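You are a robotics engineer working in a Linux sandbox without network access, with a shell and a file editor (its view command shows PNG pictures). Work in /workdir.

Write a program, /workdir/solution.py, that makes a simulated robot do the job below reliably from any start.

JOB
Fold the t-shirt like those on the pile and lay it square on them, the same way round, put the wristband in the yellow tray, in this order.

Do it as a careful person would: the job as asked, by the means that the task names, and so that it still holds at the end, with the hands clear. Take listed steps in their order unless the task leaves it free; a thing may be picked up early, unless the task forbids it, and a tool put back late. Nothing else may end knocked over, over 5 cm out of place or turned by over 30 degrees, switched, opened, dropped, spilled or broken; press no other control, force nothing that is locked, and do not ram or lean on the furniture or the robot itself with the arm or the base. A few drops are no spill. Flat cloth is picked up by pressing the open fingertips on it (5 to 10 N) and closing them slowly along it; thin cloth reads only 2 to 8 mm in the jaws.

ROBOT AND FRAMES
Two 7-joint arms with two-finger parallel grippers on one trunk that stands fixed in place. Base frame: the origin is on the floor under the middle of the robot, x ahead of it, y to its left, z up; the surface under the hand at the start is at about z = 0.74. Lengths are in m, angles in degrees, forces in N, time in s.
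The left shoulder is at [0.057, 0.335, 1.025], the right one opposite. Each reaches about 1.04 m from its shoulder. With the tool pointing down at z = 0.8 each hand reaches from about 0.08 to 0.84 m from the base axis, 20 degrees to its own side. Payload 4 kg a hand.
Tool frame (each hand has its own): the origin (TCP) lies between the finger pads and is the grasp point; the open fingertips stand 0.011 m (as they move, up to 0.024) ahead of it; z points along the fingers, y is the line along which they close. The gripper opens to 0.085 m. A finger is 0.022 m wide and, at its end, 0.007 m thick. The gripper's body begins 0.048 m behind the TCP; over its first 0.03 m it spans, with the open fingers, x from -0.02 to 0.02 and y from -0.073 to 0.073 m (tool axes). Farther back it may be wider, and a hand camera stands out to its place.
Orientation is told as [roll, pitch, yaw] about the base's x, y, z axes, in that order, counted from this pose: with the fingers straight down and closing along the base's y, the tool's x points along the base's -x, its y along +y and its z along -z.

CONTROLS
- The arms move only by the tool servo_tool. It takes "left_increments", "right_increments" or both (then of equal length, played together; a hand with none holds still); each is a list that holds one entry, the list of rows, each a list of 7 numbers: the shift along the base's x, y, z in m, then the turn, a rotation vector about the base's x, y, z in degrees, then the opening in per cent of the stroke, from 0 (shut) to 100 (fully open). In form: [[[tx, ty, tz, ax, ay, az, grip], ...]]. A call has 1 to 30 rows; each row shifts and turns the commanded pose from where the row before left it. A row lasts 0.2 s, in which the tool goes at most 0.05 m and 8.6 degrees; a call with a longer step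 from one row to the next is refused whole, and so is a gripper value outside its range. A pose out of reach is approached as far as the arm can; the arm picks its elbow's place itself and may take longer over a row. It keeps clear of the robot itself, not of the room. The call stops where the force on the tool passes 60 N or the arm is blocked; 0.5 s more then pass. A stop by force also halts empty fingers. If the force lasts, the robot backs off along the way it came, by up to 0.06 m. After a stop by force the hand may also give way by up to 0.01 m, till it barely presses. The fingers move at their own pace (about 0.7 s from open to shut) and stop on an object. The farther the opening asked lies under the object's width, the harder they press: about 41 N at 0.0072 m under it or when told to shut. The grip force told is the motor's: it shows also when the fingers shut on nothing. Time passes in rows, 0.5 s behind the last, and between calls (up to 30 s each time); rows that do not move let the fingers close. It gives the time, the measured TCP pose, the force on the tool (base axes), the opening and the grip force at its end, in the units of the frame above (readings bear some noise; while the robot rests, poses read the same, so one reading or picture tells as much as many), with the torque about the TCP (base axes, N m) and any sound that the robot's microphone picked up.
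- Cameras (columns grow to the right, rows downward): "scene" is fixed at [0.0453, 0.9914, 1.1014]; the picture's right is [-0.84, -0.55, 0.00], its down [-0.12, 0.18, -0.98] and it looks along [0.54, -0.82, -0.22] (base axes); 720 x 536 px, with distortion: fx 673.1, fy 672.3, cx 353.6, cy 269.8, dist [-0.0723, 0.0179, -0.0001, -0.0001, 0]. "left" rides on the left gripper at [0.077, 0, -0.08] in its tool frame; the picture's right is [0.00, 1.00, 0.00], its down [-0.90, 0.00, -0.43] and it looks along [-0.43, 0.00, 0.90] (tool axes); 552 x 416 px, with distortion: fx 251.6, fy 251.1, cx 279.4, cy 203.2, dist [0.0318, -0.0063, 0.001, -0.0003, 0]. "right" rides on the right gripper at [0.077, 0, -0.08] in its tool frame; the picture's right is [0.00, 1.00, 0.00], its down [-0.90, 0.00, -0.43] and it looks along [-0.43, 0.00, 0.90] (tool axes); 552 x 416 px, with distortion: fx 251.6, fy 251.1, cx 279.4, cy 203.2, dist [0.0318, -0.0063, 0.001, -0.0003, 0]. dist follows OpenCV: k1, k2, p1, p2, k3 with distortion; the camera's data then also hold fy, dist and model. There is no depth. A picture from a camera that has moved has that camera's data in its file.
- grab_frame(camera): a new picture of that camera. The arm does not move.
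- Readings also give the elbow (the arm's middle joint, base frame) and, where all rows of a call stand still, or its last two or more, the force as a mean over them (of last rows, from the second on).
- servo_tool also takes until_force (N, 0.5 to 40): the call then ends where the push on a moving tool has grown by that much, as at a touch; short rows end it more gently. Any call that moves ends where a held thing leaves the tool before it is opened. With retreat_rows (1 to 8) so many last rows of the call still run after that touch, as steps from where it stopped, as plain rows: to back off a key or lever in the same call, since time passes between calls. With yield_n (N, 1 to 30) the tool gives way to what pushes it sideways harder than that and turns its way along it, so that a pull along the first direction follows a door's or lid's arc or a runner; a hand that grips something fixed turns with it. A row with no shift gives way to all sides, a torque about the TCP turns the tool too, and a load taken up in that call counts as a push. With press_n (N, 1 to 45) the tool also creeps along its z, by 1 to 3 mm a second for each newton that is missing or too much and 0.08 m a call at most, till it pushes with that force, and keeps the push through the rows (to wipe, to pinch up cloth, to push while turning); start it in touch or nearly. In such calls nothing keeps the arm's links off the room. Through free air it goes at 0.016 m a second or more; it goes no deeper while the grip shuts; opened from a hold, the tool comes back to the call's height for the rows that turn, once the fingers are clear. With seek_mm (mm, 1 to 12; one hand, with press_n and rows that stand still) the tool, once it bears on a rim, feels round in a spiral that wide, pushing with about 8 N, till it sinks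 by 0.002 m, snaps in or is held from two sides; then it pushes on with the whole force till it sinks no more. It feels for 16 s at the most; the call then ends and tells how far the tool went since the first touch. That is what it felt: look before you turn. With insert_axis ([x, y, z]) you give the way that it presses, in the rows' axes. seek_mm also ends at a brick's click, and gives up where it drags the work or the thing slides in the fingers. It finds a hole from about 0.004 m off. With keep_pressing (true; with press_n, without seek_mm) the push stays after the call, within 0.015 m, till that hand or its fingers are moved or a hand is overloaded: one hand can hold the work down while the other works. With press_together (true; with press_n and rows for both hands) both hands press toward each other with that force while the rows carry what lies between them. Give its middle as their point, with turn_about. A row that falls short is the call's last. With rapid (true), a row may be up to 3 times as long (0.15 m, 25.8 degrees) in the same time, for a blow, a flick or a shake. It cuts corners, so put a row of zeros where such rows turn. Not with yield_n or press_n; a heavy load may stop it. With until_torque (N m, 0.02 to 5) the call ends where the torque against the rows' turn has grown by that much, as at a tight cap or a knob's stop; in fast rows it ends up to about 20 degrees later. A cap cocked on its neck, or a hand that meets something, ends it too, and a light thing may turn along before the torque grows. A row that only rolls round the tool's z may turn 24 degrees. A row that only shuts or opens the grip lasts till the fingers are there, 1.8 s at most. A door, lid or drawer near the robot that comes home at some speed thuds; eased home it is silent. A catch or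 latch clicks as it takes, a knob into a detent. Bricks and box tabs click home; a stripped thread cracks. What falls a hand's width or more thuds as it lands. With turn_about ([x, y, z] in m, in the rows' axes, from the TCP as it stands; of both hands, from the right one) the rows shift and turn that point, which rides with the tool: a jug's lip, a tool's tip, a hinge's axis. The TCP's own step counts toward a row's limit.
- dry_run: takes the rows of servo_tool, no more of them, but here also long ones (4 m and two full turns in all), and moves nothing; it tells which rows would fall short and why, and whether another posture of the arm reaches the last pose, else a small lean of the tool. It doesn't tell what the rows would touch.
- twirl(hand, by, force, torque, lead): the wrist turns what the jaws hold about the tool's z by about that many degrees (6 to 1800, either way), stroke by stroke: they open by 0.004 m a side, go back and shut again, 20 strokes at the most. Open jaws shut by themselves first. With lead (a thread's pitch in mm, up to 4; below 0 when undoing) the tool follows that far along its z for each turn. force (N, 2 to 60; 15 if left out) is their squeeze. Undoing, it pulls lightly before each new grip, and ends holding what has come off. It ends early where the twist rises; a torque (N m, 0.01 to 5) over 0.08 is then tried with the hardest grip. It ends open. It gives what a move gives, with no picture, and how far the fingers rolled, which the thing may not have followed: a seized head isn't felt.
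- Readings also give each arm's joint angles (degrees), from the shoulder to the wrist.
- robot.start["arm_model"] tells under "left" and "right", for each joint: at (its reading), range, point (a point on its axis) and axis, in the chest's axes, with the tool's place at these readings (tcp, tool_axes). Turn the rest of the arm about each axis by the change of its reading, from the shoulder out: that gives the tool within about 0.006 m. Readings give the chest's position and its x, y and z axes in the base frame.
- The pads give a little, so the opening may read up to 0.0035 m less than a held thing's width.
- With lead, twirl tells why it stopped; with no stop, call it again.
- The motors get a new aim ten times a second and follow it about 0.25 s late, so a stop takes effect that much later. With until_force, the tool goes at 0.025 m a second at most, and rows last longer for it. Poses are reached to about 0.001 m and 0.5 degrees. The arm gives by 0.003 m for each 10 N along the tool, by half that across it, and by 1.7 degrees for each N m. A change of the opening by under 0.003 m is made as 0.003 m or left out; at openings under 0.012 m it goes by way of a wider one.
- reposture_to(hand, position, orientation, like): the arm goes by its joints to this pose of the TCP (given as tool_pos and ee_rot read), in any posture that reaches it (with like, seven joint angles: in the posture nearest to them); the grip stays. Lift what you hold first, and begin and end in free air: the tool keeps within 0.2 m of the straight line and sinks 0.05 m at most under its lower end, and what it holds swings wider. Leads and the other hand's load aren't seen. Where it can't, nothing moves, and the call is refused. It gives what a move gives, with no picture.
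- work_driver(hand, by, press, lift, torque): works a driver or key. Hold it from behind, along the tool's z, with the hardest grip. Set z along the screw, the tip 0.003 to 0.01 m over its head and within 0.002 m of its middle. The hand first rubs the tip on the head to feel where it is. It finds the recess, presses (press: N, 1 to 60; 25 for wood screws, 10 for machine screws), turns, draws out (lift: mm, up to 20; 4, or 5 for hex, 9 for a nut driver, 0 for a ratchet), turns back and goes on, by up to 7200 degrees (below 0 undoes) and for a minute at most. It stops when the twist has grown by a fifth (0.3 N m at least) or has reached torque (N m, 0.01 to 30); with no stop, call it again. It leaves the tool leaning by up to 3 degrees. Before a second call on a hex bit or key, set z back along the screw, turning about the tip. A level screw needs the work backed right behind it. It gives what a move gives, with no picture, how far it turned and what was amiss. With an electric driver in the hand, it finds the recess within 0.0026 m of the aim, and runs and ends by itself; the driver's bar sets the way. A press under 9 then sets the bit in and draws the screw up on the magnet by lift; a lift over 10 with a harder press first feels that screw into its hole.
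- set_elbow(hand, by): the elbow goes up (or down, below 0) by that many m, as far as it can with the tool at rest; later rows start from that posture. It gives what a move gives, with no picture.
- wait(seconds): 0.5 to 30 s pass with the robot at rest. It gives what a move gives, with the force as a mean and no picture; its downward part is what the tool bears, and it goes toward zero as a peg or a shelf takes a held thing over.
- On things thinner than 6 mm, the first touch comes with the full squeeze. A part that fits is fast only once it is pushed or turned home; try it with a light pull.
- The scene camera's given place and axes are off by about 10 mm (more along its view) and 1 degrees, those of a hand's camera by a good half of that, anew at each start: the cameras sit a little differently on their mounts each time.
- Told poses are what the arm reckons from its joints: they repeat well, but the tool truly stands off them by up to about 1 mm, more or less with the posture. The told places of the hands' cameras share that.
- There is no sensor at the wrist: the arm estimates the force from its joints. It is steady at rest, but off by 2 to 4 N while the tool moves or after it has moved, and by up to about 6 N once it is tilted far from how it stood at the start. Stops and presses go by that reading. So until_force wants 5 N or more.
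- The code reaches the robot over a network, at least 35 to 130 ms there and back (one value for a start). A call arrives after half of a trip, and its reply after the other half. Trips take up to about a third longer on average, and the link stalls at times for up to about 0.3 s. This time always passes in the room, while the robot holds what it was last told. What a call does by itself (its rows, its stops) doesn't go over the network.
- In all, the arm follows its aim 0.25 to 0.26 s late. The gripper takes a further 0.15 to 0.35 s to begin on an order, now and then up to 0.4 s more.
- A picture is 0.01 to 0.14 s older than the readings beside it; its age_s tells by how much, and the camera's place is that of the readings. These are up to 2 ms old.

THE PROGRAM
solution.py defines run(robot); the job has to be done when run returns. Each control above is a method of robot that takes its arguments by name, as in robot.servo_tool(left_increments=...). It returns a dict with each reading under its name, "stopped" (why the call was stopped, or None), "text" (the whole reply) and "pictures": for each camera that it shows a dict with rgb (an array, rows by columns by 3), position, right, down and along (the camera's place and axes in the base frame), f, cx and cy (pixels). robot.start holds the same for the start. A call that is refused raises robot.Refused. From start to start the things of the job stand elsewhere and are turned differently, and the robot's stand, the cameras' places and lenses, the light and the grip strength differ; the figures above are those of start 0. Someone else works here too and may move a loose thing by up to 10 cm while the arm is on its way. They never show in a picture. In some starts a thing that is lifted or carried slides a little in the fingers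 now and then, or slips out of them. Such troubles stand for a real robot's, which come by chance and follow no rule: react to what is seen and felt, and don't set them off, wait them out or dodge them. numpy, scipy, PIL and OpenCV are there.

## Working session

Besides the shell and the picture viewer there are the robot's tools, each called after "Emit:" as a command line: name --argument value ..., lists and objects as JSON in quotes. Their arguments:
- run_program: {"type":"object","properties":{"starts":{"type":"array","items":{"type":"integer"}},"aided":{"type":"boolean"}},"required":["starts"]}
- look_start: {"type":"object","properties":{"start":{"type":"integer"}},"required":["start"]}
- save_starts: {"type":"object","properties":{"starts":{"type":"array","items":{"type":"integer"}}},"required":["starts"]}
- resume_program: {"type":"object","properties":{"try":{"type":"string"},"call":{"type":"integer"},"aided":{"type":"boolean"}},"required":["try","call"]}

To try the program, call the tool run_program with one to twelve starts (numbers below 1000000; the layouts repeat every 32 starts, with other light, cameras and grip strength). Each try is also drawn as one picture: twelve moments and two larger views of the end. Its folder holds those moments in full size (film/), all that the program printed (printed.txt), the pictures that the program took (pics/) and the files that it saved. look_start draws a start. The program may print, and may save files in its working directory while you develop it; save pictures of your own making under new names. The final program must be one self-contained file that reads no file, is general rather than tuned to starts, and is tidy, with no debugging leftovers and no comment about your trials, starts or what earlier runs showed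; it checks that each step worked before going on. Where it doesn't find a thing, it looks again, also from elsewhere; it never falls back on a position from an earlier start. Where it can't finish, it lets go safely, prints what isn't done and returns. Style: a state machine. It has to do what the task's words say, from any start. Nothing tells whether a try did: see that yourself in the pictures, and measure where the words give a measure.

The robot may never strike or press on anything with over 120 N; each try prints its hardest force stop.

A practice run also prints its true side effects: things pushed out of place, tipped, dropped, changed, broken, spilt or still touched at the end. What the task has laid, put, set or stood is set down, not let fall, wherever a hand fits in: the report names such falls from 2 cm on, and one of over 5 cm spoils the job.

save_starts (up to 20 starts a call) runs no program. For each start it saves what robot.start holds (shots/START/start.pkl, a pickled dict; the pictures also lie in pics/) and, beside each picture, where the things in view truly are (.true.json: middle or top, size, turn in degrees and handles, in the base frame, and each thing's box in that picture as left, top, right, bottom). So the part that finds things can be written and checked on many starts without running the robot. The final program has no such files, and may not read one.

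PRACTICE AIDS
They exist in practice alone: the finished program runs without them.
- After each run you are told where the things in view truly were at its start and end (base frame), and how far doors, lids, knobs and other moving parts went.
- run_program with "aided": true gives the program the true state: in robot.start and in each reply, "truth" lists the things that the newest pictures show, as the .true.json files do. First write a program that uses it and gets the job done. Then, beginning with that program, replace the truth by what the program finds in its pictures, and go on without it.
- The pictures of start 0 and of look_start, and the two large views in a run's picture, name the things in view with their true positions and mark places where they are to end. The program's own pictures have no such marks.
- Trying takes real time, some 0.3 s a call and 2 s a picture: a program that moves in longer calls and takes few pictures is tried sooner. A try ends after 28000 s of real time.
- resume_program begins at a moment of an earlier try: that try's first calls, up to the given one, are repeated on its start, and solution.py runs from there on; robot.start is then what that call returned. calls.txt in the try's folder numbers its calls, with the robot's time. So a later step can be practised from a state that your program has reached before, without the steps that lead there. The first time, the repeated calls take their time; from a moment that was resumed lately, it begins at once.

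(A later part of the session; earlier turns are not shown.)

```bash
cd /workdir && cat src/c_measure.py
```

```text
# ---------------------------------------------------------------------------------------------- measuring

def outline_of(top, mask):
    return top.xy[ndimage.binary_dilation(mask) & ~mask]


def edge_line(points, start, end, side):
    """The line v = offset + slope * u along the left (side 1) or right (side -1) edge of an outline."""
    places = []
    for u in np.arange(start, end, 0.01):
        cut = points[np.abs(points[:, 0] - u) < 0.004, 1]
        if len(cut):
            places.append((u, side * np.max(side * cut)))
    if len(places) < 8:
        raise Setback("an edge of the cloth is missing in the picture")
    u, v = np.array(places).T
    return least_squares(lambda line: line[0] + line[1] * u - v, [np.median(v), 0], loss="cauchy", f_scale=0.003).x


def centred(frame, outline, start, end):
    """The frame turned and shifted onto the middle line between an outline's two sides, and their distance."""
    for _ in range(2):
        left, right = (edge_line(frame.local(outline), start, end, side) for side in (1, -1))
        offset, slope = (left + right) / 2
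        frame = frame.moved(0, offset, math.atan(slope))
    return frame, (left - right) @ [1, (start + end) / 2]


def near_end(points, half_width):
    """Where an outline ends toward the robot, over its middle part."""
    cuts = [points[np.abs(points[:, 1] - v) < 0.005, 0] for v in np.linspace(-half_width, half_width, 15)]
    return float(np.median([cut.min() for cut in cuts if len(cut)]))


def emblem_in(top, mask):
    """The middle of the yellow print on a shirt's front, or None."""
    prints = top.patches(mask & (top.maps["yellow"] > 0.15), 0.0012)
    return top.xy[prints[0]].mean(0) if prints else None


def band_in(top):
    """The middle of the red wristband, or None."""
    red = top.maps["red"] > 0.15
    for patch in top.patches(ndimage.binary_dilation(red, iterations=8), 0.003):
        middle, radius = cv2.minEnclosingCircle(top.xy[patch & red].astype(np.float32))
        if 0.018 < radius < 0.05:
            return np.array(middle)
    return None


def tray_in(top):
    """The yellow tray, or None; fingers may hide a part of it."""
    for patch in top.patches(top.maps["yellow"] > 0.25, 0.006):
        tray = Tray(top.xy[patch])
        if 0.095 < tray.size[0] and 0.135 < tray.size[1] < 0.19 and top.whole(patch):
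            return tray
    return None


class Tray:
    """The tray; its frame starts in its middle and heads along its short side."""

    def __init__(self, points):
        middle, sides, angle = cv2.minAreaRect(points.astype(np.float32))
        heading = angle if sides[0] < sides[1] else angle + 90
        self.frame = Frame(middle, math.radians((heading + 90) % 180 - 90))
        self.size = np.sort(sides)

    def holds(self, band):
        return bool(np.all(np.abs(self.frame.local(band)) < (self.size - BAND) / 2))


class FlatShirt:
    """The shirt as it lies spread out; its frame starts in the middle of the hem."""

    def __init__(self, top, mask, length):
        if not top.whole(mask):
            raise Setback("a part of the shirt is out of view")
        if emblem_in(top, mask) is not None:
            raise Setback("the shirt does not lie face down")
        outline = outline_of(top, mask)
        start = Frame((outline[:, 0].max() - length, np.median(outline[:, 1])), 0.0)
        frame, self.width = centred(start, outline, 0.1, 0.36)
        self.frame = frame.moved(frame.local(outline)[:, 0].max() - length, 0)
        self.length = length
        self.mask = mask
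        points = self.frame.local(outline)
        upper = points[points[:, 0] > length / 2]
        self.cuff = -upper[:, 1].min()
        if abs(upper[:, 1].max() - self.cuff) > 0.05 or self.cuff < 0.6 * self.width:
            raise Setback("the shirt is not spread out")
        self.sleeve_edge = edge_line(upper[:, ::-1] * [-1, 1], self.width / 2 - 0.02, self.cuff - 0.02, 1)


class TurnedShirt:
    """The shirt face up with the side toward the pile folded under, and perhaps the other side too."""

    def __init__(self, top, mask, flat):
        if not top.whole(mask):
            raise Setback("a part of the shirt is out of view")
        self.mask = mask
        self.outline = outline_of(top, mask)
        frame = Frame(emblem_in(top, mask), 0.0)
        for _ in range(2):
            left, right = (edge_line(frame.local(self.outline), -0.4, -0.14, side) for side in (1, -1))
            self.narrow = (left - right) @ [1, -0.27] < 0.68 * flat.width
            middle = (left + right) / 2 if self.narrow else left - [flat.width / 2, 0]
            frame = frame.moved(0, 0, math.atan2(-(middle @ [1, -0.36]), 0.36))
        points = frame.local(self.outline)
        self.frame = frame.moved(points[np.abs(points[:, 1]) < 0.11, 0].max() - flat.length, 0)
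        points = self.frame.local(self.outline)
        self.hem = near_end(points, 0.1)
        self.left = edge_line(points, 0.08, 0.62 if self.narrow else 0.38, 1)
        self.right = edge_line(points, 0.08, 0.62, -1)


class Pile:
    """The folded shirts, from two views; their frame starts in the middle of the fold and heads for the collar."""

    def __init__(self, views, mounts, near):
        self.top = self.height(views, mounts, near)
        top = TopView(views[:1], mounts, self.top - 0.004)
        mask = self.find(top, near)
        if not top.whole(mask):
            raise Setback("a part of the pile is out of view")
        self.outline = outline_of(top, mask)
        start = Frame((np.percentile(self.outline[:, 0], 2), np.median(self.outline[:, 1])), 0.0)
        frame, self.width = centred(start, self.outline, 0.04, 0.28)
        self.frame = frame.moved(near_end(frame.local(self.outline), 0.35 * self.width), 0)
        self.length = self.frame.local(self.outline)[:, 0].max()
        self.middle = self.frame.at(self.length / 2, 0)[:2]

    @staticmethod
    def find(top, near):
        for mask in top.cloths():
            if np.linalg.norm(top.xy[mask].mean(0) - near) < 0.15:
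                return mask
        raise Setback("the pile is not in view")

    def height(self, views, mounts, near):
        """The height at which the two lines of sight to the top shirt's emblem meet."""
        level = TABLE + 0.05
        spots, slopes = [], []
        for view in views:
            top = TopView([view], mounts, level)
            emblem = emblem_in(top, self.find(top, near))
            if emblem is None:
                raise Setback("no shirt's front shows on top of the pile")
            camera, _ = view.pose(mounts[view.hand])
            spots.append(emblem)
            slopes.append((camera[:2] - emblem) / (camera[2] - level))
        spread = slopes[0] - slopes[1]
        return level + (spots[1] - spots[0]) @ spread / (spread @ spread)

    def covers(self, points, margin):
        return np.all(np.abs(self.frame.local(points) - [self.length / 2, 0])
                      < np.array([self.length, self.width]) / 2 + margin, axis=-1)

    def bounds(self, outline):
        """How far an outline reaches to the front, right, back and left in this pile's frame."""
        points = self.frame.local(outline)
        return np.concatenate([points.min(0), points.max(0)])
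```

```bash
cd /workdir && cat src/d_arms.py
```

```text
# ---------------------------------------------------------------------------------------------- arms

REST = {"left": np.array([0.5, 0.25, 1.1]), "right": np.array([0.5, -0.25, 1.1])}
ELBOW_UP = (-3, 20, -20, 69, 7, 92, -16)        # joint angles at rest
ELBOW_OUT = (-28, 37, -80, 68, 37, 102, -41)    # the right arm at rest, leaving room for the left one under it


def aim(azimuth, tilt=0.0):
    """Tool axes with the camera on the side of the azimuth and the fingers leaning that way (degrees)."""
    return Rotation.from_euler("ZY", [azimuth, -tilt], degrees=True).as_matrix() @ np.diag([1.0, -1.0, -1.0])


def turned(axes, about, degrees):
    return Rotation.from_rotvec(unit(about) * degrees, degrees=True).as_matrix() @ axes


def shortfall(opening):
    """By how much the fingertips stand back, at this opening, from where they are when shut."""
    return 0.0571 - math.sqrt(0.0571 ** 2 - (opening / 2 - 0.0046) ** 2)


def within_reach(hand, tip, axes):
    """The axes leant by the least that leaves the wrist neither too near to the shoulder nor too far from it."""
    distance = np.linalg.norm(tip - SHOULDER[hand])
    outward = (tip - SHOULDER[hand]) / distance
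    angle = math.acos(np.clip(outward @ axes[:, 2], -1, 1))
    least, most = (math.acos(np.clip((distance ** 2 + WRIST ** 2 - span ** 2) / (2 * distance * WRIST), -1, 1))
                   for span in SPAN)
    change = np.clip(angle, least, most) - angle
    return turned(axes, np.cross(outward, axes[:, 2]), math.degrees(change)) if change else axes


def upright(hand, tip, azimuth, wanted=0):
    """Tool axes at this azimuth, with the tilt nearest to the wanted one that the arm reaches and has room for."""
    inward = 1 if hand == "right" else -1
    for tilt in sorted(range(-40, 66), key=lambda value: abs(value - wanted)):
        wrist = tip - WRIST * aim(azimuth, tilt)[:, 2]
        crowds_other_arm = inward * wrist[1] > 0.15 and wrist[0] < 0.45
        if 0.29 <= np.linalg.norm(wrist - SHOULDER[hand]) <= 0.705 and not crowds_other_arm:
            return aim(azimuth, tilt)
    return aim(azimuth, 55)


def azimuth_of(hand, point):
    """The direction from the hand's shoulder to a point."""
    return math.degrees(math.atan2(point[1] - SHOULDER[hand][1], point[0] - SHOULDER[hand][0]))


def lean_for(hand, tip):
    """How far the fingers have to lean away from the shoulder to reach a point."""
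    return math.degrees(math.asin(upright(hand, tip, azimuth_of(hand, tip))[2, 0]))


class Goal:
    """Where a hand's fingertips go, how it is turned and how far it opens; what is left out stays as it is."""

    def __init__(self, tip=None, axes=None, opening=None):
        self.tip = None if tip is None else np.array(tip, float)
        self.axes = axes
        self.opening = opening

    def after(self, before):
        return Goal(*(old if new is None else new for new, old in zip(vars(self).values(), vars(before).values())))


class Arms:
    """Moves the fingertips along straight lines between goals."""

    def __init__(self, robot):
        self.robot = robot
        self.reading = dict(robot.start)
        self.now = {hand: self.measured(hand) for hand in HANDS}

    def measured(self, hand):
        axes = Rotation.from_euler("xyz", self.reading[hand + "_ee_rot"], degrees=True).as_matrix()
        axes = axes @ np.diag([-1.0, 1.0, -1.0])
        return Goal(self.reading[hand + "_tool_pos"] + TIP * axes[:, 2], axes, self.opening(hand))

    def opening(self, hand):
        return self.reading[hand + "_opening"]

    def tip(self, hand):
        return self.now[hand].tip.copy()

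    def axes(self, hand):
        return self.now[hand].axes

    def holds(self, hand):
        return self.opening(hand) > self.now[hand].opening + 0.001 and self.reading[hand + "_finger_force"] > 1.5

    def take_stock(self, hands):
        """Goes on from where the hands truly are."""
        for hand in hands:
            here = self.measured(hand)
            self.now[hand] = Goal(here.tip, here.axes, self.now[hand].opening)

    @staticmethod
    def row(before, after):
        shift = (after.tip - TIP * after.axes[:, 2]) - (before.tip - TIP * before.axes[:, 2])
        turn = Rotation.from_matrix(after.axes @ before.axes.T).as_rotvec(degrees=True)
        return [float(value) for value in (*shift, *turn, np.clip(100 * after.opening / STROKE, 0, 100))]

    def steps(self, start, goals, stride):
        """The poses of both hands, row by row, from a start to the next goals."""
        ends = {hand: goals[hand].after(start[hand]) for hand in HANDS if hand in goals}
        longest = max(np.linalg.norm(end.tip - start[hand].tip) for hand, end in ends.items())
        for count in range(max(goals.get("rows", 1), math.ceil(longest / stride - 1e-6)), 120):
            poses = [start]
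            for part in np.arange(1, count + 1) / count:
                pose = dict(start)
                for hand, end in ends.items():
                    begin = start[hand]
                    tip = begin.tip + part * (end.tip - begin.tip)
                    turn = Rotation.from_matrix(end.axes @ begin.axes.T).as_rotvec()
                    axes = within_reach(hand, tip, Rotation.from_rotvec(part * turn).as_matrix() @ begin.axes)
                    pose[hand] = Goal(tip, axes, begin.opening + part * (end.opening - begin.opening))
                poses.append(pose)
            rows = np.array([self.row(a[hand], b[hand]) for a, b in zip(poses, poses[1:]) for hand in ends])
            if np.linalg.norm(rows[:, :3], axis=1).max() < 0.0495 and np.linalg.norm(rows[:, 3:6], axis=1).max() < 8.5:
                return poses[1:]
        raise Setback("a move cannot be planned")

    def move(self, *waypoints, stride=0.045, per_call=30, slack=0.012, **options):
        """Goes through waypoints, each a dict of a goal for each hand that moves and perhaps a least row count."""
        poses = [self.now]
        for goals in waypoints:
            poses += self.steps(poses[-1], goals, stride)
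        hands = [hand for hand in HANDS if any(hand in goals for goals in waypoints)]
        calls = math.ceil((len(poses) - 1) / per_call)
        for batch in np.array_split(np.arange(1, len(poses)), calls):
            rows = {hand + "_increments": [[self.row(poses[i - 1][hand], poses[i][hand]) for i in batch]]
                    for hand in hands}
            reply = self.robot.servo_tool(**rows, **options)
            self.reading.update(reply)
            self.now = dict(poses[batch[-1]])
            astray = max(np.linalg.norm(self.measured(hand).tip - self.tip(hand)) for hand in hands)
            if reply["stopped"] or astray > min(slack, 0.012):
                self.take_stock(hands)
            if reply["stopped"]:
                raise Setback("a move was stopped: " + reply["stopped"])
            if astray > slack:
                raise OutOfReach("a move fell short")

    def feel(self, hand, tip, force):
        """Goes slowly toward a point, but only until the hand touches something."""
        with contextlib.suppress(Setback):
            self.move({hand: Goal(tip)}, stride=0.005, slack=0.004, until_force=force)

    def rise(self, height):
        low = [hand for hand in HANDS if self.tip(hand)[2] < height - 0.02]
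        if low:
            self.move({hand: Goal(np.append(self.tip(hand)[:2], height)) for hand in low})

    def regroup(self, **postures):
        """Takes the hands to their resting places and the arms into known postures, which leave room for a move."""
        goals = {hand: Goal(REST[hand], aim(0), 0.0) for hand in postures}
        self.rise(0.9)
        joints = {hand: self.reading[hand + "_joint angles"] for hand in postures}
        if all(angles[5] > 0 and abs(angles[6]) < 110 for angles in joints.values()):
            with contextlib.suppress(OutOfReach):
                self.move(goals)
        for hand, posture in postures.items():
            if np.abs(np.subtract(self.reading[hand + "_joint angles"], posture)).max() > 15:
                self.reading.update(self.robot.reposture_to(hand=hand, position=(REST[hand] + TIP * UP).tolist(),
                                                            orientation=[0, 0, 180], like=list(posture)))
                self.take_stock([hand])
        self.move(goals)

    def release(self):
        """Sets down gently whatever the hands hold, lets go of it and rises."""
        self.reading.update(self.robot.wait(seconds=0.5))
        self.take_stock(HANDS)
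        holders = [hand for hand in HANDS if self.holds(hand)]
        if holders:
            with contextlib.suppress(Setback):
                self.move({hand: Goal(np.minimum(self.tip(hand), [np.inf, np.inf, 0.85])) for hand in holders},
                          per_call=13)
            for hand in holders:
                self.feel(hand, np.append(self.tip(hand)[:2], TABLE + 0.004), 6)
            self.move({"rows": 3, **{hand: Goal(opening=self.opening(hand) + 0.025) for hand in holders}})
        self.rise(0.9)


class Pinch:
    """Open fingertips pressed on cloth on either side of a point; the hand slides so far while they shut."""

    def __init__(self, point, axes, gap, depth, slide=(0.0, 0.0, 0.0)):
        self.point = point + UP * (0.008 * abs(axes[2, 0]) - depth)
        self.axes = axes
        self.gap = gap
        self.slide = np.array(slide)

    def above(self, height, shut=False):
        return Goal(self.point + height * UP, self.axes, 0.0 if shut else self.gap)

    def stage(self, asked, reached):
        """Asks the fingers to shut by a part of the gap, and keeps their pressure at the part they have reached."""
        tip = self.point + asked * self.slide + shortfall(self.gap * (1 - reached)) * self.axes[:, 2]
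        return Goal(tip, opening=self.gap * (1 - asked))
```

```bash
cd /workdir && cat src/e_job.py
```

```text
# ---------------------------------------------------------------------------------------------- the job

ONE_LAYER = 0.0022      # least opening of fingers that hold a pinch of one layer of cloth
TWO_LAYERS = 0.0049
FLARE = 0.006           # the strip is folded so much narrower than the pile, since its folds widen as it hangs
NEAT = 0.025            # how far the folded shirt's edges may lie off those of the pile
RELAY = np.array([0.56, 0.0])       # where the wristband is passed from one hand to the other
K = dict(on=0.055, zn=0.03, of=0.15, zf=-0.055, roll1=20, far=0.995, vn=0.018, vf=-0.008, h2=0.003, d2=0.015, s2=0.028, in3=0.055, s3=0.012, d3=0.04, tl=0, tl1=10, tl2=30, pivot=0.016, e3=0.007, depth3=0.0007, mid2=((-0.045, 0.11), (0.02, 0.045)), hold=0.094)


class State(enum.Enum):
    SURVEY = "survey"
    TURN_OVER = "turn_over"
    INSPECT = "inspect"
    TUCK_SIDE = "tuck_side"
    STACK = "stack"
    CHECK_PILE = "check_pile"
    FIND_BAND = "find_band"
    TAKE_BAND = "take_band"
    RELAY_BAND = "relay_band"
    PUT_BAND = "put_band"
    CHECK_TRAY = "check_tray"
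    DONE = "done"


# For each state: how many setbacks it may meet, and the state that follows one.
PLAN = {State.SURVEY: (3, State.SURVEY),
        State.TURN_OVER: (2, State.INSPECT),
        State.INSPECT: (3, State.INSPECT),
        State.TUCK_SIDE: (2, State.INSPECT),
        State.STACK: (2, State.INSPECT),
        State.CHECK_PILE: (2, State.CHECK_PILE),
        State.FIND_BAND: (2, State.FIND_BAND),
        State.TAKE_BAND: (6, State.FIND_BAND),
        State.RELAY_BAND: (5, State.FIND_BAND),
        State.PUT_BAND: (5, State.FIND_BAND),
        State.CHECK_TRAY: (3, State.FIND_BAND)}
MOST_STEPS = 60


class Job:
    """The state machine: each state is a method that does one step and returns the next state."""

    def __init__(self, robot):
        self.robot = robot
        self.arms = Arms(robot)
        self.mounts = {hand: np.zeros(6) for hand in HANDS}
        self.setbacks = collections.Counter()
        self.undone = {"shirt": "the shirt is not folded and laid on the pile",
                       "wristband": "the wristband is not in the yellow tray"}
        self.flat = self.shirt = self.pile = self.tray = self.band = None
        self.shirt_y = self.half_width = None
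        self.lifted = False
        self.holder = self.lean = self.grip_height = None

    def work(self):
        state = State.SURVEY
        for _ in range(MOST_STEPS):
            state = self.step(state)
            if state is State.DONE:
                break
        with contextlib.suppress(Setback, self.robot.Refused):
            self.arms.release()
            self.arms.regroup(left=ELBOW_UP, right=ELBOW_UP)
        print("Not done: %s." % "; ".join(self.undone.values()) if self.undone else "The job is done.")

    def step(self, state):
        try:
            return getattr(self, state.value)()
        except (Setback, self.robot.Refused, ValueError) as trouble:
            print("Setback in %s: %s" % (state.name, trouble))
        with contextlib.suppress(Setback, self.robot.Refused):
            self.arms.release()
        self.setbacks[state] += 1
        allowed, fallback = PLAN[state]
        return fallback if self.setbacks[state] <= allowed else State.DONE

    # ------------------------------------------------------------------ looking

    def view(self, hand):
        return View(hand, self.robot.grab_frame(camera=hand)["pictures"][hand], self.arms.opening(hand) < 0.01)

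    def views_from(self, state, **places):
        """Pictures with the fingertips at (x, y, z, azimuth, tilt); each setback of the state shifts those places."""
        shift = ((0, 0, 0), (-0.02, 0.05, 0.03), (0.02, -0.05, 0.02), (-0.04, 0, 0.05))[self.setbacks[state] % 4]
        self.arms.rise(0.88)
        self.arms.move({hand: Goal(np.add(place[:3], shift), aim(*place[3:]), 0.0) for hand, place in places.items()})
        return [self.view(hand) for hand in places]

    def look_at_pile(self, state, middle):
        x, y = middle
        views = [self.views_from(state, right=(x - 0.075, y + aside, 1.2, 0, 10))[0] for aside in (0.13, 0)]
        return Pile(views[::-1], self.mounts, middle)

    def lies_as_seen(self, mask, points):
        """Whether the cloth round these points, under the hands, still lies where the mask has it."""
        top = TopView([self.view(hand) for hand in HANDS], self.mounts)
        near = np.min([np.linalg.norm(top.xy - point[:2], axis=2) for point in points], axis=0) < 0.08
        cloth = top.maps["blue"] > BLUE_LEVEL
        bare = ~cloth & (top.maps["light"] > BARE_LEVEL)
        stray = (cloth & ~ndimage.binary_dilation(mask, iterations=8)) | (bare & ndimage.binary_erosion(mask, iterations=8))
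        stray &= near & top.seen & ~self.pile.covers(top.xy, 0.02)
        self.stray = stray.sum() * CELL ** 2
        return stray.sum() * CELL ** 2 < 0.001

    def survey(self):
        """Looks over the table, sets the cameras right and measures the spread shirt and the pile."""
        self.arms.regroup(left=ELBOW_UP, right=ELBOW_UP)
        views = self.views_from(State.SURVEY, left=(0.5, 0.5, 1.15, 90, 10), right=(0.5, -0.45, 1.15, -90, 10))
        for x, tilt in ((0.66, 20), (0.34, 10)):
            views += self.views_from(State.SURVEY, left=(x, 0.3, 1.17, 0, tilt), right=(x, -0.15, 1.17, 0, tilt))
        top = TopView(views, self.mounts)
        if len(top.cloths()) < 2:
            raise Setback("the shirt and the pile are not both in view")
        self.mounts = calibrate(views, top.xy[top.cloths()[0]])
        top = TopView(views, self.mounts)
        shirt, pile = top.cloths()[:2]
        self.pile = self.look_at_pile(State.SURVEY, top.xy[pile].mean(0))
        self.flat = FlatShirt(top, shirt, 2 * self.pile.length - 0.01)
        self.shirt_y = self.flat.frame.origin[1]
        self.half_width = (self.pile.width - FLARE) / 2
        top = TopView(views, self.mounts, TABLE + 0.015)
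        self.tray, self.band = tray_in(top), band_in(top)
        if self.tray is None:
            self.tray = self.search(tray_in, "yellow tray", None)
        return State.TURN_OVER

    def inspect(self):
        """Looks at the shirt on the table, checks the last fold and goes on by how far the shirt has come."""
        self.arms.regroup(left=ELBOW_UP, right=ELBOW_UP)
        edge, y = self.pile.frame.origin[0], self.shirt_y
        views = []
        for x, tilt in ((edge + 0.12, 10), (edge + 0.38, 20)):
            views += self.views_from(State.INSPECT, left=(x, y + 0.14, 1.17, 0, tilt), right=(x, y - 0.14, 1.17, 0, tilt))
        top = TopView(views, self.mounts)
        masks = [mask for mask in top.cloths(~self.pile.covers(top.xy, 0.012)) if abs(top.xy[mask][:, 1].mean() - y) < 0.25]
        if not masks:
            if self.lifted:
                return State.CHECK_PILE
            raise Setback("the shirt is not in view")
        if emblem_in(top, masks[0]) is None:
            return State.SURVEY
        self.shirt = shirt = TurnedShirt(top, masks[0], self.flat)
        folds = [-shirt.right, shirt.left] if shirt.narrow else [-shirt.right]
        misfit = max(abs(fold @ [1, u] - self.half_width) for fold in folds for u in (0.08, 0.62))
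        if abs(shirt.hem) > 0.06 or misfit > 0.06:
            raise Setback("the shirt does not lie flat and straight")
        return State.STACK if shirt.narrow else State.TUCK_SIDE

    # ------------------------------------------------------------------ handling cloth

    def take_cloth(self, mask, thickness, rows, **pinches):
        """Pinches the cloth with both hands; one that gets too little spreads it out again and presses harder."""
        arms = self.arms
        arms.move({hand: pinch.above(0.1, shut=True) for hand, pinch in pinches.items()})
        if not self.lies_as_seen(mask, [pinch.point for pinch in pinches.values()]):
            raise Setback("the shirt has been moved")
        arms.move(*({hand: pinch.above(height) for hand, pinch in pinches.items()} for height in (0.06, 0.016)))

        def stages(parts):
            return [{hand: pinch.stage(asked, reached) for hand, pinch in pinches.items()}
                    for asked, reached in zip([*parts[1:], parts[-1]], parts)]

        parts = np.linspace(0, 1, rows + 1)
        for attempt in range(3):
            if attempt:
                arms.move(*stages(parts[::-1]))
                for pinch in pinches.values():
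                    pinch.point = pinch.point - 0.001 * UP
            arms.move({"rows": 2, **{hand: pinch.stage(0, 0) for hand, pinch in pinches.items()}}, *stages(parts))
            pinches = {hand: pinch for hand, pinch in pinches.items() if arms.opening(hand) < thickness}
            if not pinches:
                break
        if min(arms.opening(hand) for hand in HANDS) < ONE_LAYER:
            raise Setback("the cloth stays on the table")
        self.carry({hand: Goal(arms.tip(hand) + 0.03 * UP) for hand in HANDS})

    def carry(self, *waypoints):
        """Moves the held cloth; a move that falls short is taken up again toward its end."""
        try:
            self.arms.move(*waypoints, stride=0.04, per_call=13)
        except OutOfReach:
            self.arms.move(waypoints[-1], stride=0.04, per_call=13, slack=0.04)
        if min(self.arms.opening(hand) for hand in HANDS) < 0.001:
            raise Setback("the cloth has slipped from the fingers")

    def let_go(self, away):
        """Opens the fingers and draws them off the cloth, first along it and then up and apart."""
        arms = self.arms
        arms.move({hand: Goal(opening=0.03) for hand in HANDS},
                  {hand: Goal(arms.tip(hand) + away) for hand in HANDS},
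                  {hand: Goal(arms.tip(hand) + 1.25 * away + [0, aside, 0.06]) for hand, aside in zip(HANDS, (0.03, 0))})

    # ------------------------------------------------------------------ folding

    def free_place(self, far_hold):
        """A frame for the turned shirt that is clear of the pile and the tray, with its far hold within reach."""
        taken = max(self.pile.outline[:, 1].max(), self.tray.frame.origin[1] + self.tray.size[1] / 2)
        least = taken + 0.025 + self.half_width
        for y in np.append(np.arange(-0.03, least, -0.005), least):
            frame = Frame((self.pile.frame.origin[0] - 0.012, y), 0.0)
            if np.linalg.norm(frame.at(*far_hold) - SHOULDER["right"]) < K['far']:
                break
        return frame

    def turn_over(self):
        """Carries the right side over by its hem corner and its sleeve's upper edge, which keeps the shoulder taut."""
        flat, half, gap = self.flat, self.half_width, 0.044
        near_v, far_v = flat.width / 2 + 0.002 - gap, flat.cuff - K['hold']
        near_u = max(0.016, self.pile.frame.origin[0] + 0.01 - flat.frame.at(0, -near_v)[0])
        far_u = flat.sleeve_edge @ [1, far_v] - 0.016
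        twist = math.degrees(math.atan(-flat.sleeve_edge[1]))
        place = self.free_place((far_u, far_v))
        near_slide = flat.frame.across * gap / 2
        far_slide = turned(near_slide, UP, -twist)
        corner, sleeve = flat.frame.at(near_u, -near_v) - near_slide, flat.frame.at(far_u, -far_v) - far_slide
        self.arms.regroup(left=ELBOW_UP, right=ELBOW_OUT)
        self.take_cloth(flat.mask, ONE_LAYER, 5,
                        left=Pinch(corner, aim(flat.frame.heading, -20), gap, 0.0012, near_slide),
                        right=Pinch(sleeve, upright("right", sleeve, flat.frame.heading - twist), gap, 0.0012, far_slide))

        def both(near, far, roll, azimuth):
            return {"left": Goal(place.at(near_u, near[0], TABLE + near[1]), turned(aim(0, -10), place.along, -roll)),
                    "right": Goal(place.at(far_u, far[0], TABLE + far[1]), aim(azimuth, 9))}

        near_z, far_z = near_v + half + K['zn'], far_v + half + K['zf']
        near_end_v, far_end_v = near_v + K['vn'], far_v + K['vf']
        self.shirt_y = place.at(0, 0.08)[1]
        self.carry(both((-half - K['on'], near_z), (-half - K['of'], far_z), K['roll1'], 0))
        self.carry(both((0.05 - half, near_z), (0.06 - half, far_z), K['roll1'], 0),
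                   both((near_end_v - 0.01, 0.04), (near_end_v - 0.01, 0.09), 0, twist),
                   both((near_end_v, 0.016), (far_end_v, 0.016), 0, twist))
        self.let_go(0.012 * place.across)
        return State.INSPECT

    def tuck_side(self):
        """Lifts the left fold line till the side hangs free, and draws that side flat under the shirt."""
        frame, half, gap = self.shirt.frame, self.half_width, 0.052
        near_u = max(self.shirt.hem + 0.03, self.pile.frame.origin[0] + 0.02 - frame.at(0, half)[0])
        far_u = self.flat.length - 0.075
        spots = {"left": frame.at(near_u, half), "right": frame.at(far_u, half)}
        axes = {hand: upright(hand, spot, frame.heading) for hand, spot in spots.items()}
        self.arms.regroup(left=ELBOW_UP, right=ELBOW_OUT)
        self.take_cloth(self.shirt.mask, ONE_LAYER, 6,
                        **{hand: Pinch(spots[hand], axes[hand], gap, 0.0012, -frame.across * gap / 2) for hand in HANDS})
        stretch, held = K['s2'] / 2, half - gap / 2

        def both(v, z, near_roll, far_roll):
            return {"left": Goal(frame.at(near_u - stretch, v, TABLE + z), turned(axes["left"], frame.along, -near_roll)),
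                    "right": Goal(frame.at(far_u + stretch, v, TABLE + z), turned(axes["right"], frame.along, -far_roll))}

        self.shirt_y = frame.at(self.flat.length / 2, 0)[1]
        self.carry(both(0.02 - half, half + held + K['h2'], 15, 0))
        self.carry(*(both(v, z, 22, 5) for v, z in K['mid2']), both(held + K['d2'], 0.016, 30, 10))
        self.let_go(0.02 * frame.across)
        return State.INSPECT

    def stack(self):
        """Lifts the strip across its middle, by both layers of each side, and lays it on the pile from back to front."""
        arms, frame, gap = self.arms, self.shirt.frame, 0.065
        self.pile = pile = self.look_at_pile(State.STACK, self.pile.middle)
        u = self.flat.length - pile.length + 0.002
        left, right = self.shirt.left @ [1, u] - K['in3'], self.shirt.right @ [1, u] + K['in3']
        axes = {"left": aim(frame.heading - 90, K['tl']), "right": aim(frame.heading - 90)}
        arms.regroup(left=ELBOW_UP, right=ELBOW_UP)
        self.take_cloth(self.shirt.mask, TWO_LAYERS, 7, left=Pinch(frame.at(u, left), axes["left"], gap, K['depth3']),
                        right=Pinch(frame.at(u, right), axes["right"], gap, K['depth3']))
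        middle, spread = (left + right) / 2, (left - right + K['s3']) / 2
        sides = {"left": spread, "right": -spread}
        hang = pile.length - gap / 2

        def over_pile(point, left_lean):
            goals = {}
            for hand, lean in zip(HANDS, (left_lean, 0)):
                tip = pile.frame.at(point[0], sides[hand], pile.top + point[1])
                leant = within_reach(hand, tip, aim(pile.frame.heading - 90, lean))
                goals[hand] = Goal(tip + K['pivot'] * (leant[:, 2] - axes[hand][:, 2]), leant)
            return goals

        back, front = np.array([pile.length + K['d3'] - 0.005, hang + 0.005]), np.array([gap / 2 + 0.035, 0.04])
        self.lifted = True
        self.carry({hand: Goal(frame.at(u, middle + sides[hand], pile.top + hang + 0.03)) for hand in HANDS})
        self.carry(over_pile(back + [0.005, 0.025], K['tl1']))
        self.carry({"rows": 8, **over_pile(back, K['tl1'])})
        self.carry(*(over_pile(back + part * (front - back), K['tl1'] + part * (K['tl2'] - K['tl1'])) for part in (0.33, 0.67, 1)),
                   over_pile((gap / 2 + K['e3'], 0.02), K['tl2']))
        self.let_go(-0.04 * pile.frame.along)
        arms.move({"left": Goal(arms.tip("left") + [0.08, 0.12, 0.08]), "right": Goal(arms.tip("right") + [0.08, 0, 0.06])})
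        return State.CHECK_PILE

    def check_pile(self):
        """Makes sure that the pile has grown by a shirt, and measures how square that one lies."""
        self.arms.regroup(left=ELBOW_UP, right=ELBOW_UP)
        self.stacked = stacked = self.look_at_pile(State.CHECK_PILE, self.pile.middle)
        if stacked.top < self.pile.top + 0.008:
            raise Setback("the pile has not grown")
        misfit = np.abs(self.pile.bounds(stacked.outline) - self.pile.bounds(self.pile.outline)).max()
        if misfit > NEAT:
            self.undone["shirt"] = "the folded shirt lies %.0f mm off the edges of the pile" % (1000 * misfit)
        else:
            del self.undone["shirt"]
        return State.FIND_BAND

    # ------------------------------------------------------------------ the wristband

    def small_things(self, hand):
        """A top view at the height of the wristband and the tray, from where the hand is."""
        return TopView([self.view(hand)], self.mounts, TABLE + 0.012)

    def search(self, finder, name, last_seen):
        """Looks for a thing where it was last seen, then all over the table."""
        spots = [] if last_seen is None else [last_seen]
        spots += [(x, y) for y in (0.55, 0.15, -0.2, -0.55) for x in (0.7, 0.4)]
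        for x, y in spots:
            hand = "left" if y > 0 else "right"
            azimuth = azimuth_of(hand, (x, y))
            self.arms.regroup(left=ELBOW_UP, right=ELBOW_UP)
            self.arms.move({hand: Goal(np.array([x, y, 1.1]) - 0.1 * aim(azimuth)[:, 0], aim(azimuth, 15))})
            found = finder(self.small_things(hand))
            if found is not None:
                return found
        raise Setback("the %s is nowhere to be seen" % name)

    def find_band(self):
        self.tray = self.search(tray_in, "yellow tray", self.tray.frame.origin)
        self.band = self.search(band_in, "wristband", self.band)
        return State.CHECK_TRAY if self.tray.holds(self.band) else State.TAKE_BAND

    def take_band(self):
        """Comes down over the wristband, looking again on the way, and grips it lightly."""
        arms = self.arms
        hand = self.holder = "left" if self.band[1] > RELAY[1] + 0.13 else "right"
        end = RELAY if hand == "left" else self.tray.frame.origin
        self.lean = 5 + max(lean_for(hand, np.append(spot, TABLE)) for spot in (self.band, end))
        axes = aim(azimuth_of(hand, self.band), self.lean)
        depth = UP * (0.004 + 0.011 * abs(axes[2, 0])) + shortfall(BAND) * axes[:, 2]
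        arms.regroup(**{other: ELBOW_UP for other in HANDS if other != hand})
        for distance in (0.14, 0.05):
            for _ in range(4):
                arms.move({hand: Goal(np.append(self.band, TABLE) + depth - distance * axes[:, 2], axes, STROKE)})
                band = band_in(self.small_things(hand))
                if band is None:
                    raise Setback("the wristband is not under the hand")
                shift, self.band = np.linalg.norm(band - self.band), band
                if shift < 0.01:
                    break
        grasp = np.append(self.band, TABLE) + depth
        arms.move({hand: Goal(grasp + 0.025 * UP)})
        arms.feel(hand, grasp, 8)
        if arms.tip(hand)[2] > grasp[2] + 0.007:
            raise Setback("a finger has landed on something")
        for opening in np.arange(BAND - 0.013, 0.005, -0.011):
            arms.move({"rows": 4, hand: Goal(opening=opening)}, {"rows": 2, hand: Goal()})
            if arms.holds(hand):
                break
        self.grip_height = arms.tip(hand)[2] - TABLE
        self.carry_band(np.append(self.band, TABLE + 0.015))
        return State.RELAY_BAND if hand == "left" else State.PUT_BAND

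    def carry_band(self, *bottoms, azimuth=None):
        """Takes the underside of the held wristband through these points."""
        arms, hand = self.arms, self.holder
        for bottom in bottoms:
            axes = aim(azimuth_of(hand, bottom) if azimuth is None else azimuth, self.lean)
            try:
                arms.move({hand: Goal(bottom + self.grip_height * UP, axes)}, stride=0.03)
            finally:
                self.band = arms.tip(hand)[:2]
            if not arms.holds(hand):
                raise Setback("the wristband is not in the fingers")

    def set_band_down(self, spot):
        arms, hand = self.arms, self.holder
        arms.feel(hand, spot + (self.grip_height - 0.0015) * UP, 6)
        arms.move({"rows": 3, hand: Goal(opening=BAND + 0.016)}, {hand: Goal()},
                  {hand: Goal(arms.tip(hand) + 0.14 * UP)})

    def relay_band(self):
        """Sets the wristband down where the right hand, which reaches the tray, can take it."""
        self.carry_band(np.append(RELAY, TABLE + 0.015))
        self.set_band_down(np.append(RELAY, TABLE))
        return State.TAKE_BAND

    def put_band(self):
        """Carries the wristband low past the pile, makes sure of the tray under it and sets it down there."""
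        over = TABLE + 0.038
        beside = (self.tray.frame.origin[0], max(self.tray.frame.origin[1] + 0.15, self.pile.outline[:, 1].max() + 0.08))
        self.carry_band(np.append(self.band, over), np.append(beside, over))
        height = over
        for _ in range(5):
            middle = self.tray.frame.origin
            self.carry_band(np.append(middle, height), azimuth=np.clip(self.tray.frame.heading, -40, 40))
            tray = tray_in(self.small_things(self.holder))
            if tray is None:
                height += 0.05
            elif np.linalg.norm(tray.frame.origin - middle) > 0.012:
                self.tray, height = tray, over
            else:
                self.set_band_down(np.append(middle, TABLE + 0.004))
                return State.CHECK_TRAY
        raise Setback("the tray is not under the hand")

    def check_tray(self):
        self.arms.rise(0.88)
        azimuth = azimuth_of("right", self.tray.frame.origin)
        self.arms.move({"right": Goal(np.append(self.tray.frame.origin, 0.98) - 0.05 * aim(azimuth)[:, 0], aim(azimuth, 15), 0.0)})
        top = self.small_things("right")
        tray, band = tray_in(top), band_in(top)
        if tray is None or band is None or not tray.holds(band):
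            raise Setback("the wristband does not show in the tray")
        del self.undone["wristband"]
        return State.DONE


def run(robot):
    Job(robot).work()
```

```bash
cd /workdir && cat dev/build.sh dev/cfg.py dev/wrap.py
```

```text
#!/bin/bash
# build.sh [cfg.py]: with a cfg the dev wrapper is added
cd /workdir; rm -rf dev/tickets; mkdir dev/tickets
if [ -n "$1" ]; then cat src/[a-e]_*.py dev/wrap.py "$1" > solution.py; else cat src/*.py > solution.py; fi
python3 -m py_compile solution.py && rm -rf __pycache__
SCANS=('scan_pile',)


import os, pickle, time, traceback
def start_no(): return int(os.getcwd().split('start')[-1].split('_')[0])
def freeze(o):
    if type(o).__name__ in('Frame','FlatShirt','Pile','TurnedShirt','Tray'): return ('__obj__',type(o).__name__,{k:freeze(v) for k,v in vars(o).items()})
    return o
def thaw(o):
    if isinstance(o,tuple) and len(o)==3 and isinstance(o[0],str) and o[0]=='__obj__':
        x=object.__new__(globals()[o[1]]); vars(x).update({k:thaw(v) for k,v in o[2].items()}); return x
    return o
class Spy:
    """logs calls"""
    def __init__(s,robot):
        s.r=robot; s.Refused=robot.Refused; s.log=[]; s.f=open('trace.txt','w'); s.t0=time.time(); s.start=robot.start
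        s.log.append(('start',s.start)); s.tag=''; s.calls=0
    def say(s,*a): print(*a,file=s.f,flush=True)
    def __getattr__(s,name):
        def call(**kw):
            r=dict(getattr(s.r,name)(**kw)); s.calls+=1
            if name=='servo_tool' and SNAP and all(0.001<r[h+'_opening']<0.015 for h in HANDS):
                r['snaps']={c:s.r.grab_frame(camera=c)['pictures'][c] for c in SNAP}; s.calls+=len(SNAP)
            r['calls']=s.calls
            s.log.append((s.tag,r))
            if name in('servo_tool','reposture_to'):
                n=len([v for k,v in kw.items() if 'incr' in k][0][0]) if name=='servo_tool' else -1
                s.say('#%d/%d %s n=%d t=%.1f wall=%.0f'%(len(s.log)-1,s.calls,s.tag,n,r.get('time_s',-1),time.time()-s.t0),r.get('stopped') or '',' | '.join(l for l in r['text'].split('\n') if ':' not in l[:34] and 'joints allow' not in l))
                for h in HANDS:
                    if h+'_increments' in kw or kw.get('hand')==h: s.say('    ',h[0],r[h+'_tool_pos'],'F',r[h+'_force'],'o',r[h+'_opening'],r[h+'_finger_force'],np.round(r.get(h+'_joint angles')).astype(int))
            return r
        return call
    def save(s): pickle.dump(s.log,open('log.pkl','wb'))
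class DevJob(Job):
    prev=None
    def step(s,state):
        spy=s.robot; np.set_printoptions(precision=3,suppress=True,linewidth=200)
        spy.tag=tag={State.INSPECT:s.prev,State.CHECK_PILE:'stack'}.get(state) or state.value
        if state in(State.TURN_OVER,State.TUCK_SIDE): s.prev=state.value
        nxt=Job.step(s,state)
        spy.say('==',state.name,'->',nxt.name,'call',spy.calls,'stray %.4f'%getattr(s,'stray',0),'top %.4f'%(s.pile.top if s.pile else 0),'%.4f'%s.stacked.top if hasattr(s,'stacked') else '')
        def dump(tag): pickle.dump({k:freeze(v) for k,v in vars(s).items() if k not in('robot','arms','setbacks')},open('state_%s.pkl'%tag,'wb'))
        dump(tag); pickle.dump(s.mounts,open('mounts.pkl','wb'))
        scan={State.STACK:'scan_strip',State.TUCK_SIDE:'scan_turned'}.get(nxt) if state is State.INSPECT else 'scan_pile' if state is State.CHECK_PILE else None
        if scan in SCANS: spy.tag=scan; globals()[scan](s); dump(scan)
        return State.DONE if nxt.value==STOP else nxt
def run(robot):
    spy=Spy(robot); V=dict(VARIANT(start_no())); spy.say(V)
    for k,v in V.items():
        if k in globals(): globals()[k]=v
        else: assert k in K,k; K[k]=v
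    try: DevJob(spy).work()
    except Exception: spy.say(traceback.format_exc()); print(traceback.format_exc()[-400:])
    finally: spy.save()
def scan(job,c,z,xs):
    for i,dx in enumerate(xs):
        for dy in (-0.11,-0.04,0.03,0.11)[::1-2*(i%2)]:
            job.arms.move({'right':Goal((c[0]+dx,c[1]+dy,z),aim(0,10),0.0)}); r=job.robot.grab_frame(camera='right')
def scan_pile(job): scan(job,job.pile.frame.at(.18,0),1.03,(-0.15,0.02))
def scan_strip(job):
    job.arms.move({'left':Goal((0.5,0.35,1.1))}); scan(job,job.shirt.frame.at(.35,0),1.0,(-0.27,-0.04,0.17))
    job.arms.regroup(left=ELBOW_UP,right=ELBOW_UP)
def scan_turned(job): scan_strip(job)
SNAP=(); SCANS=(); STOP=None
def VARIANT(n): return {}
```

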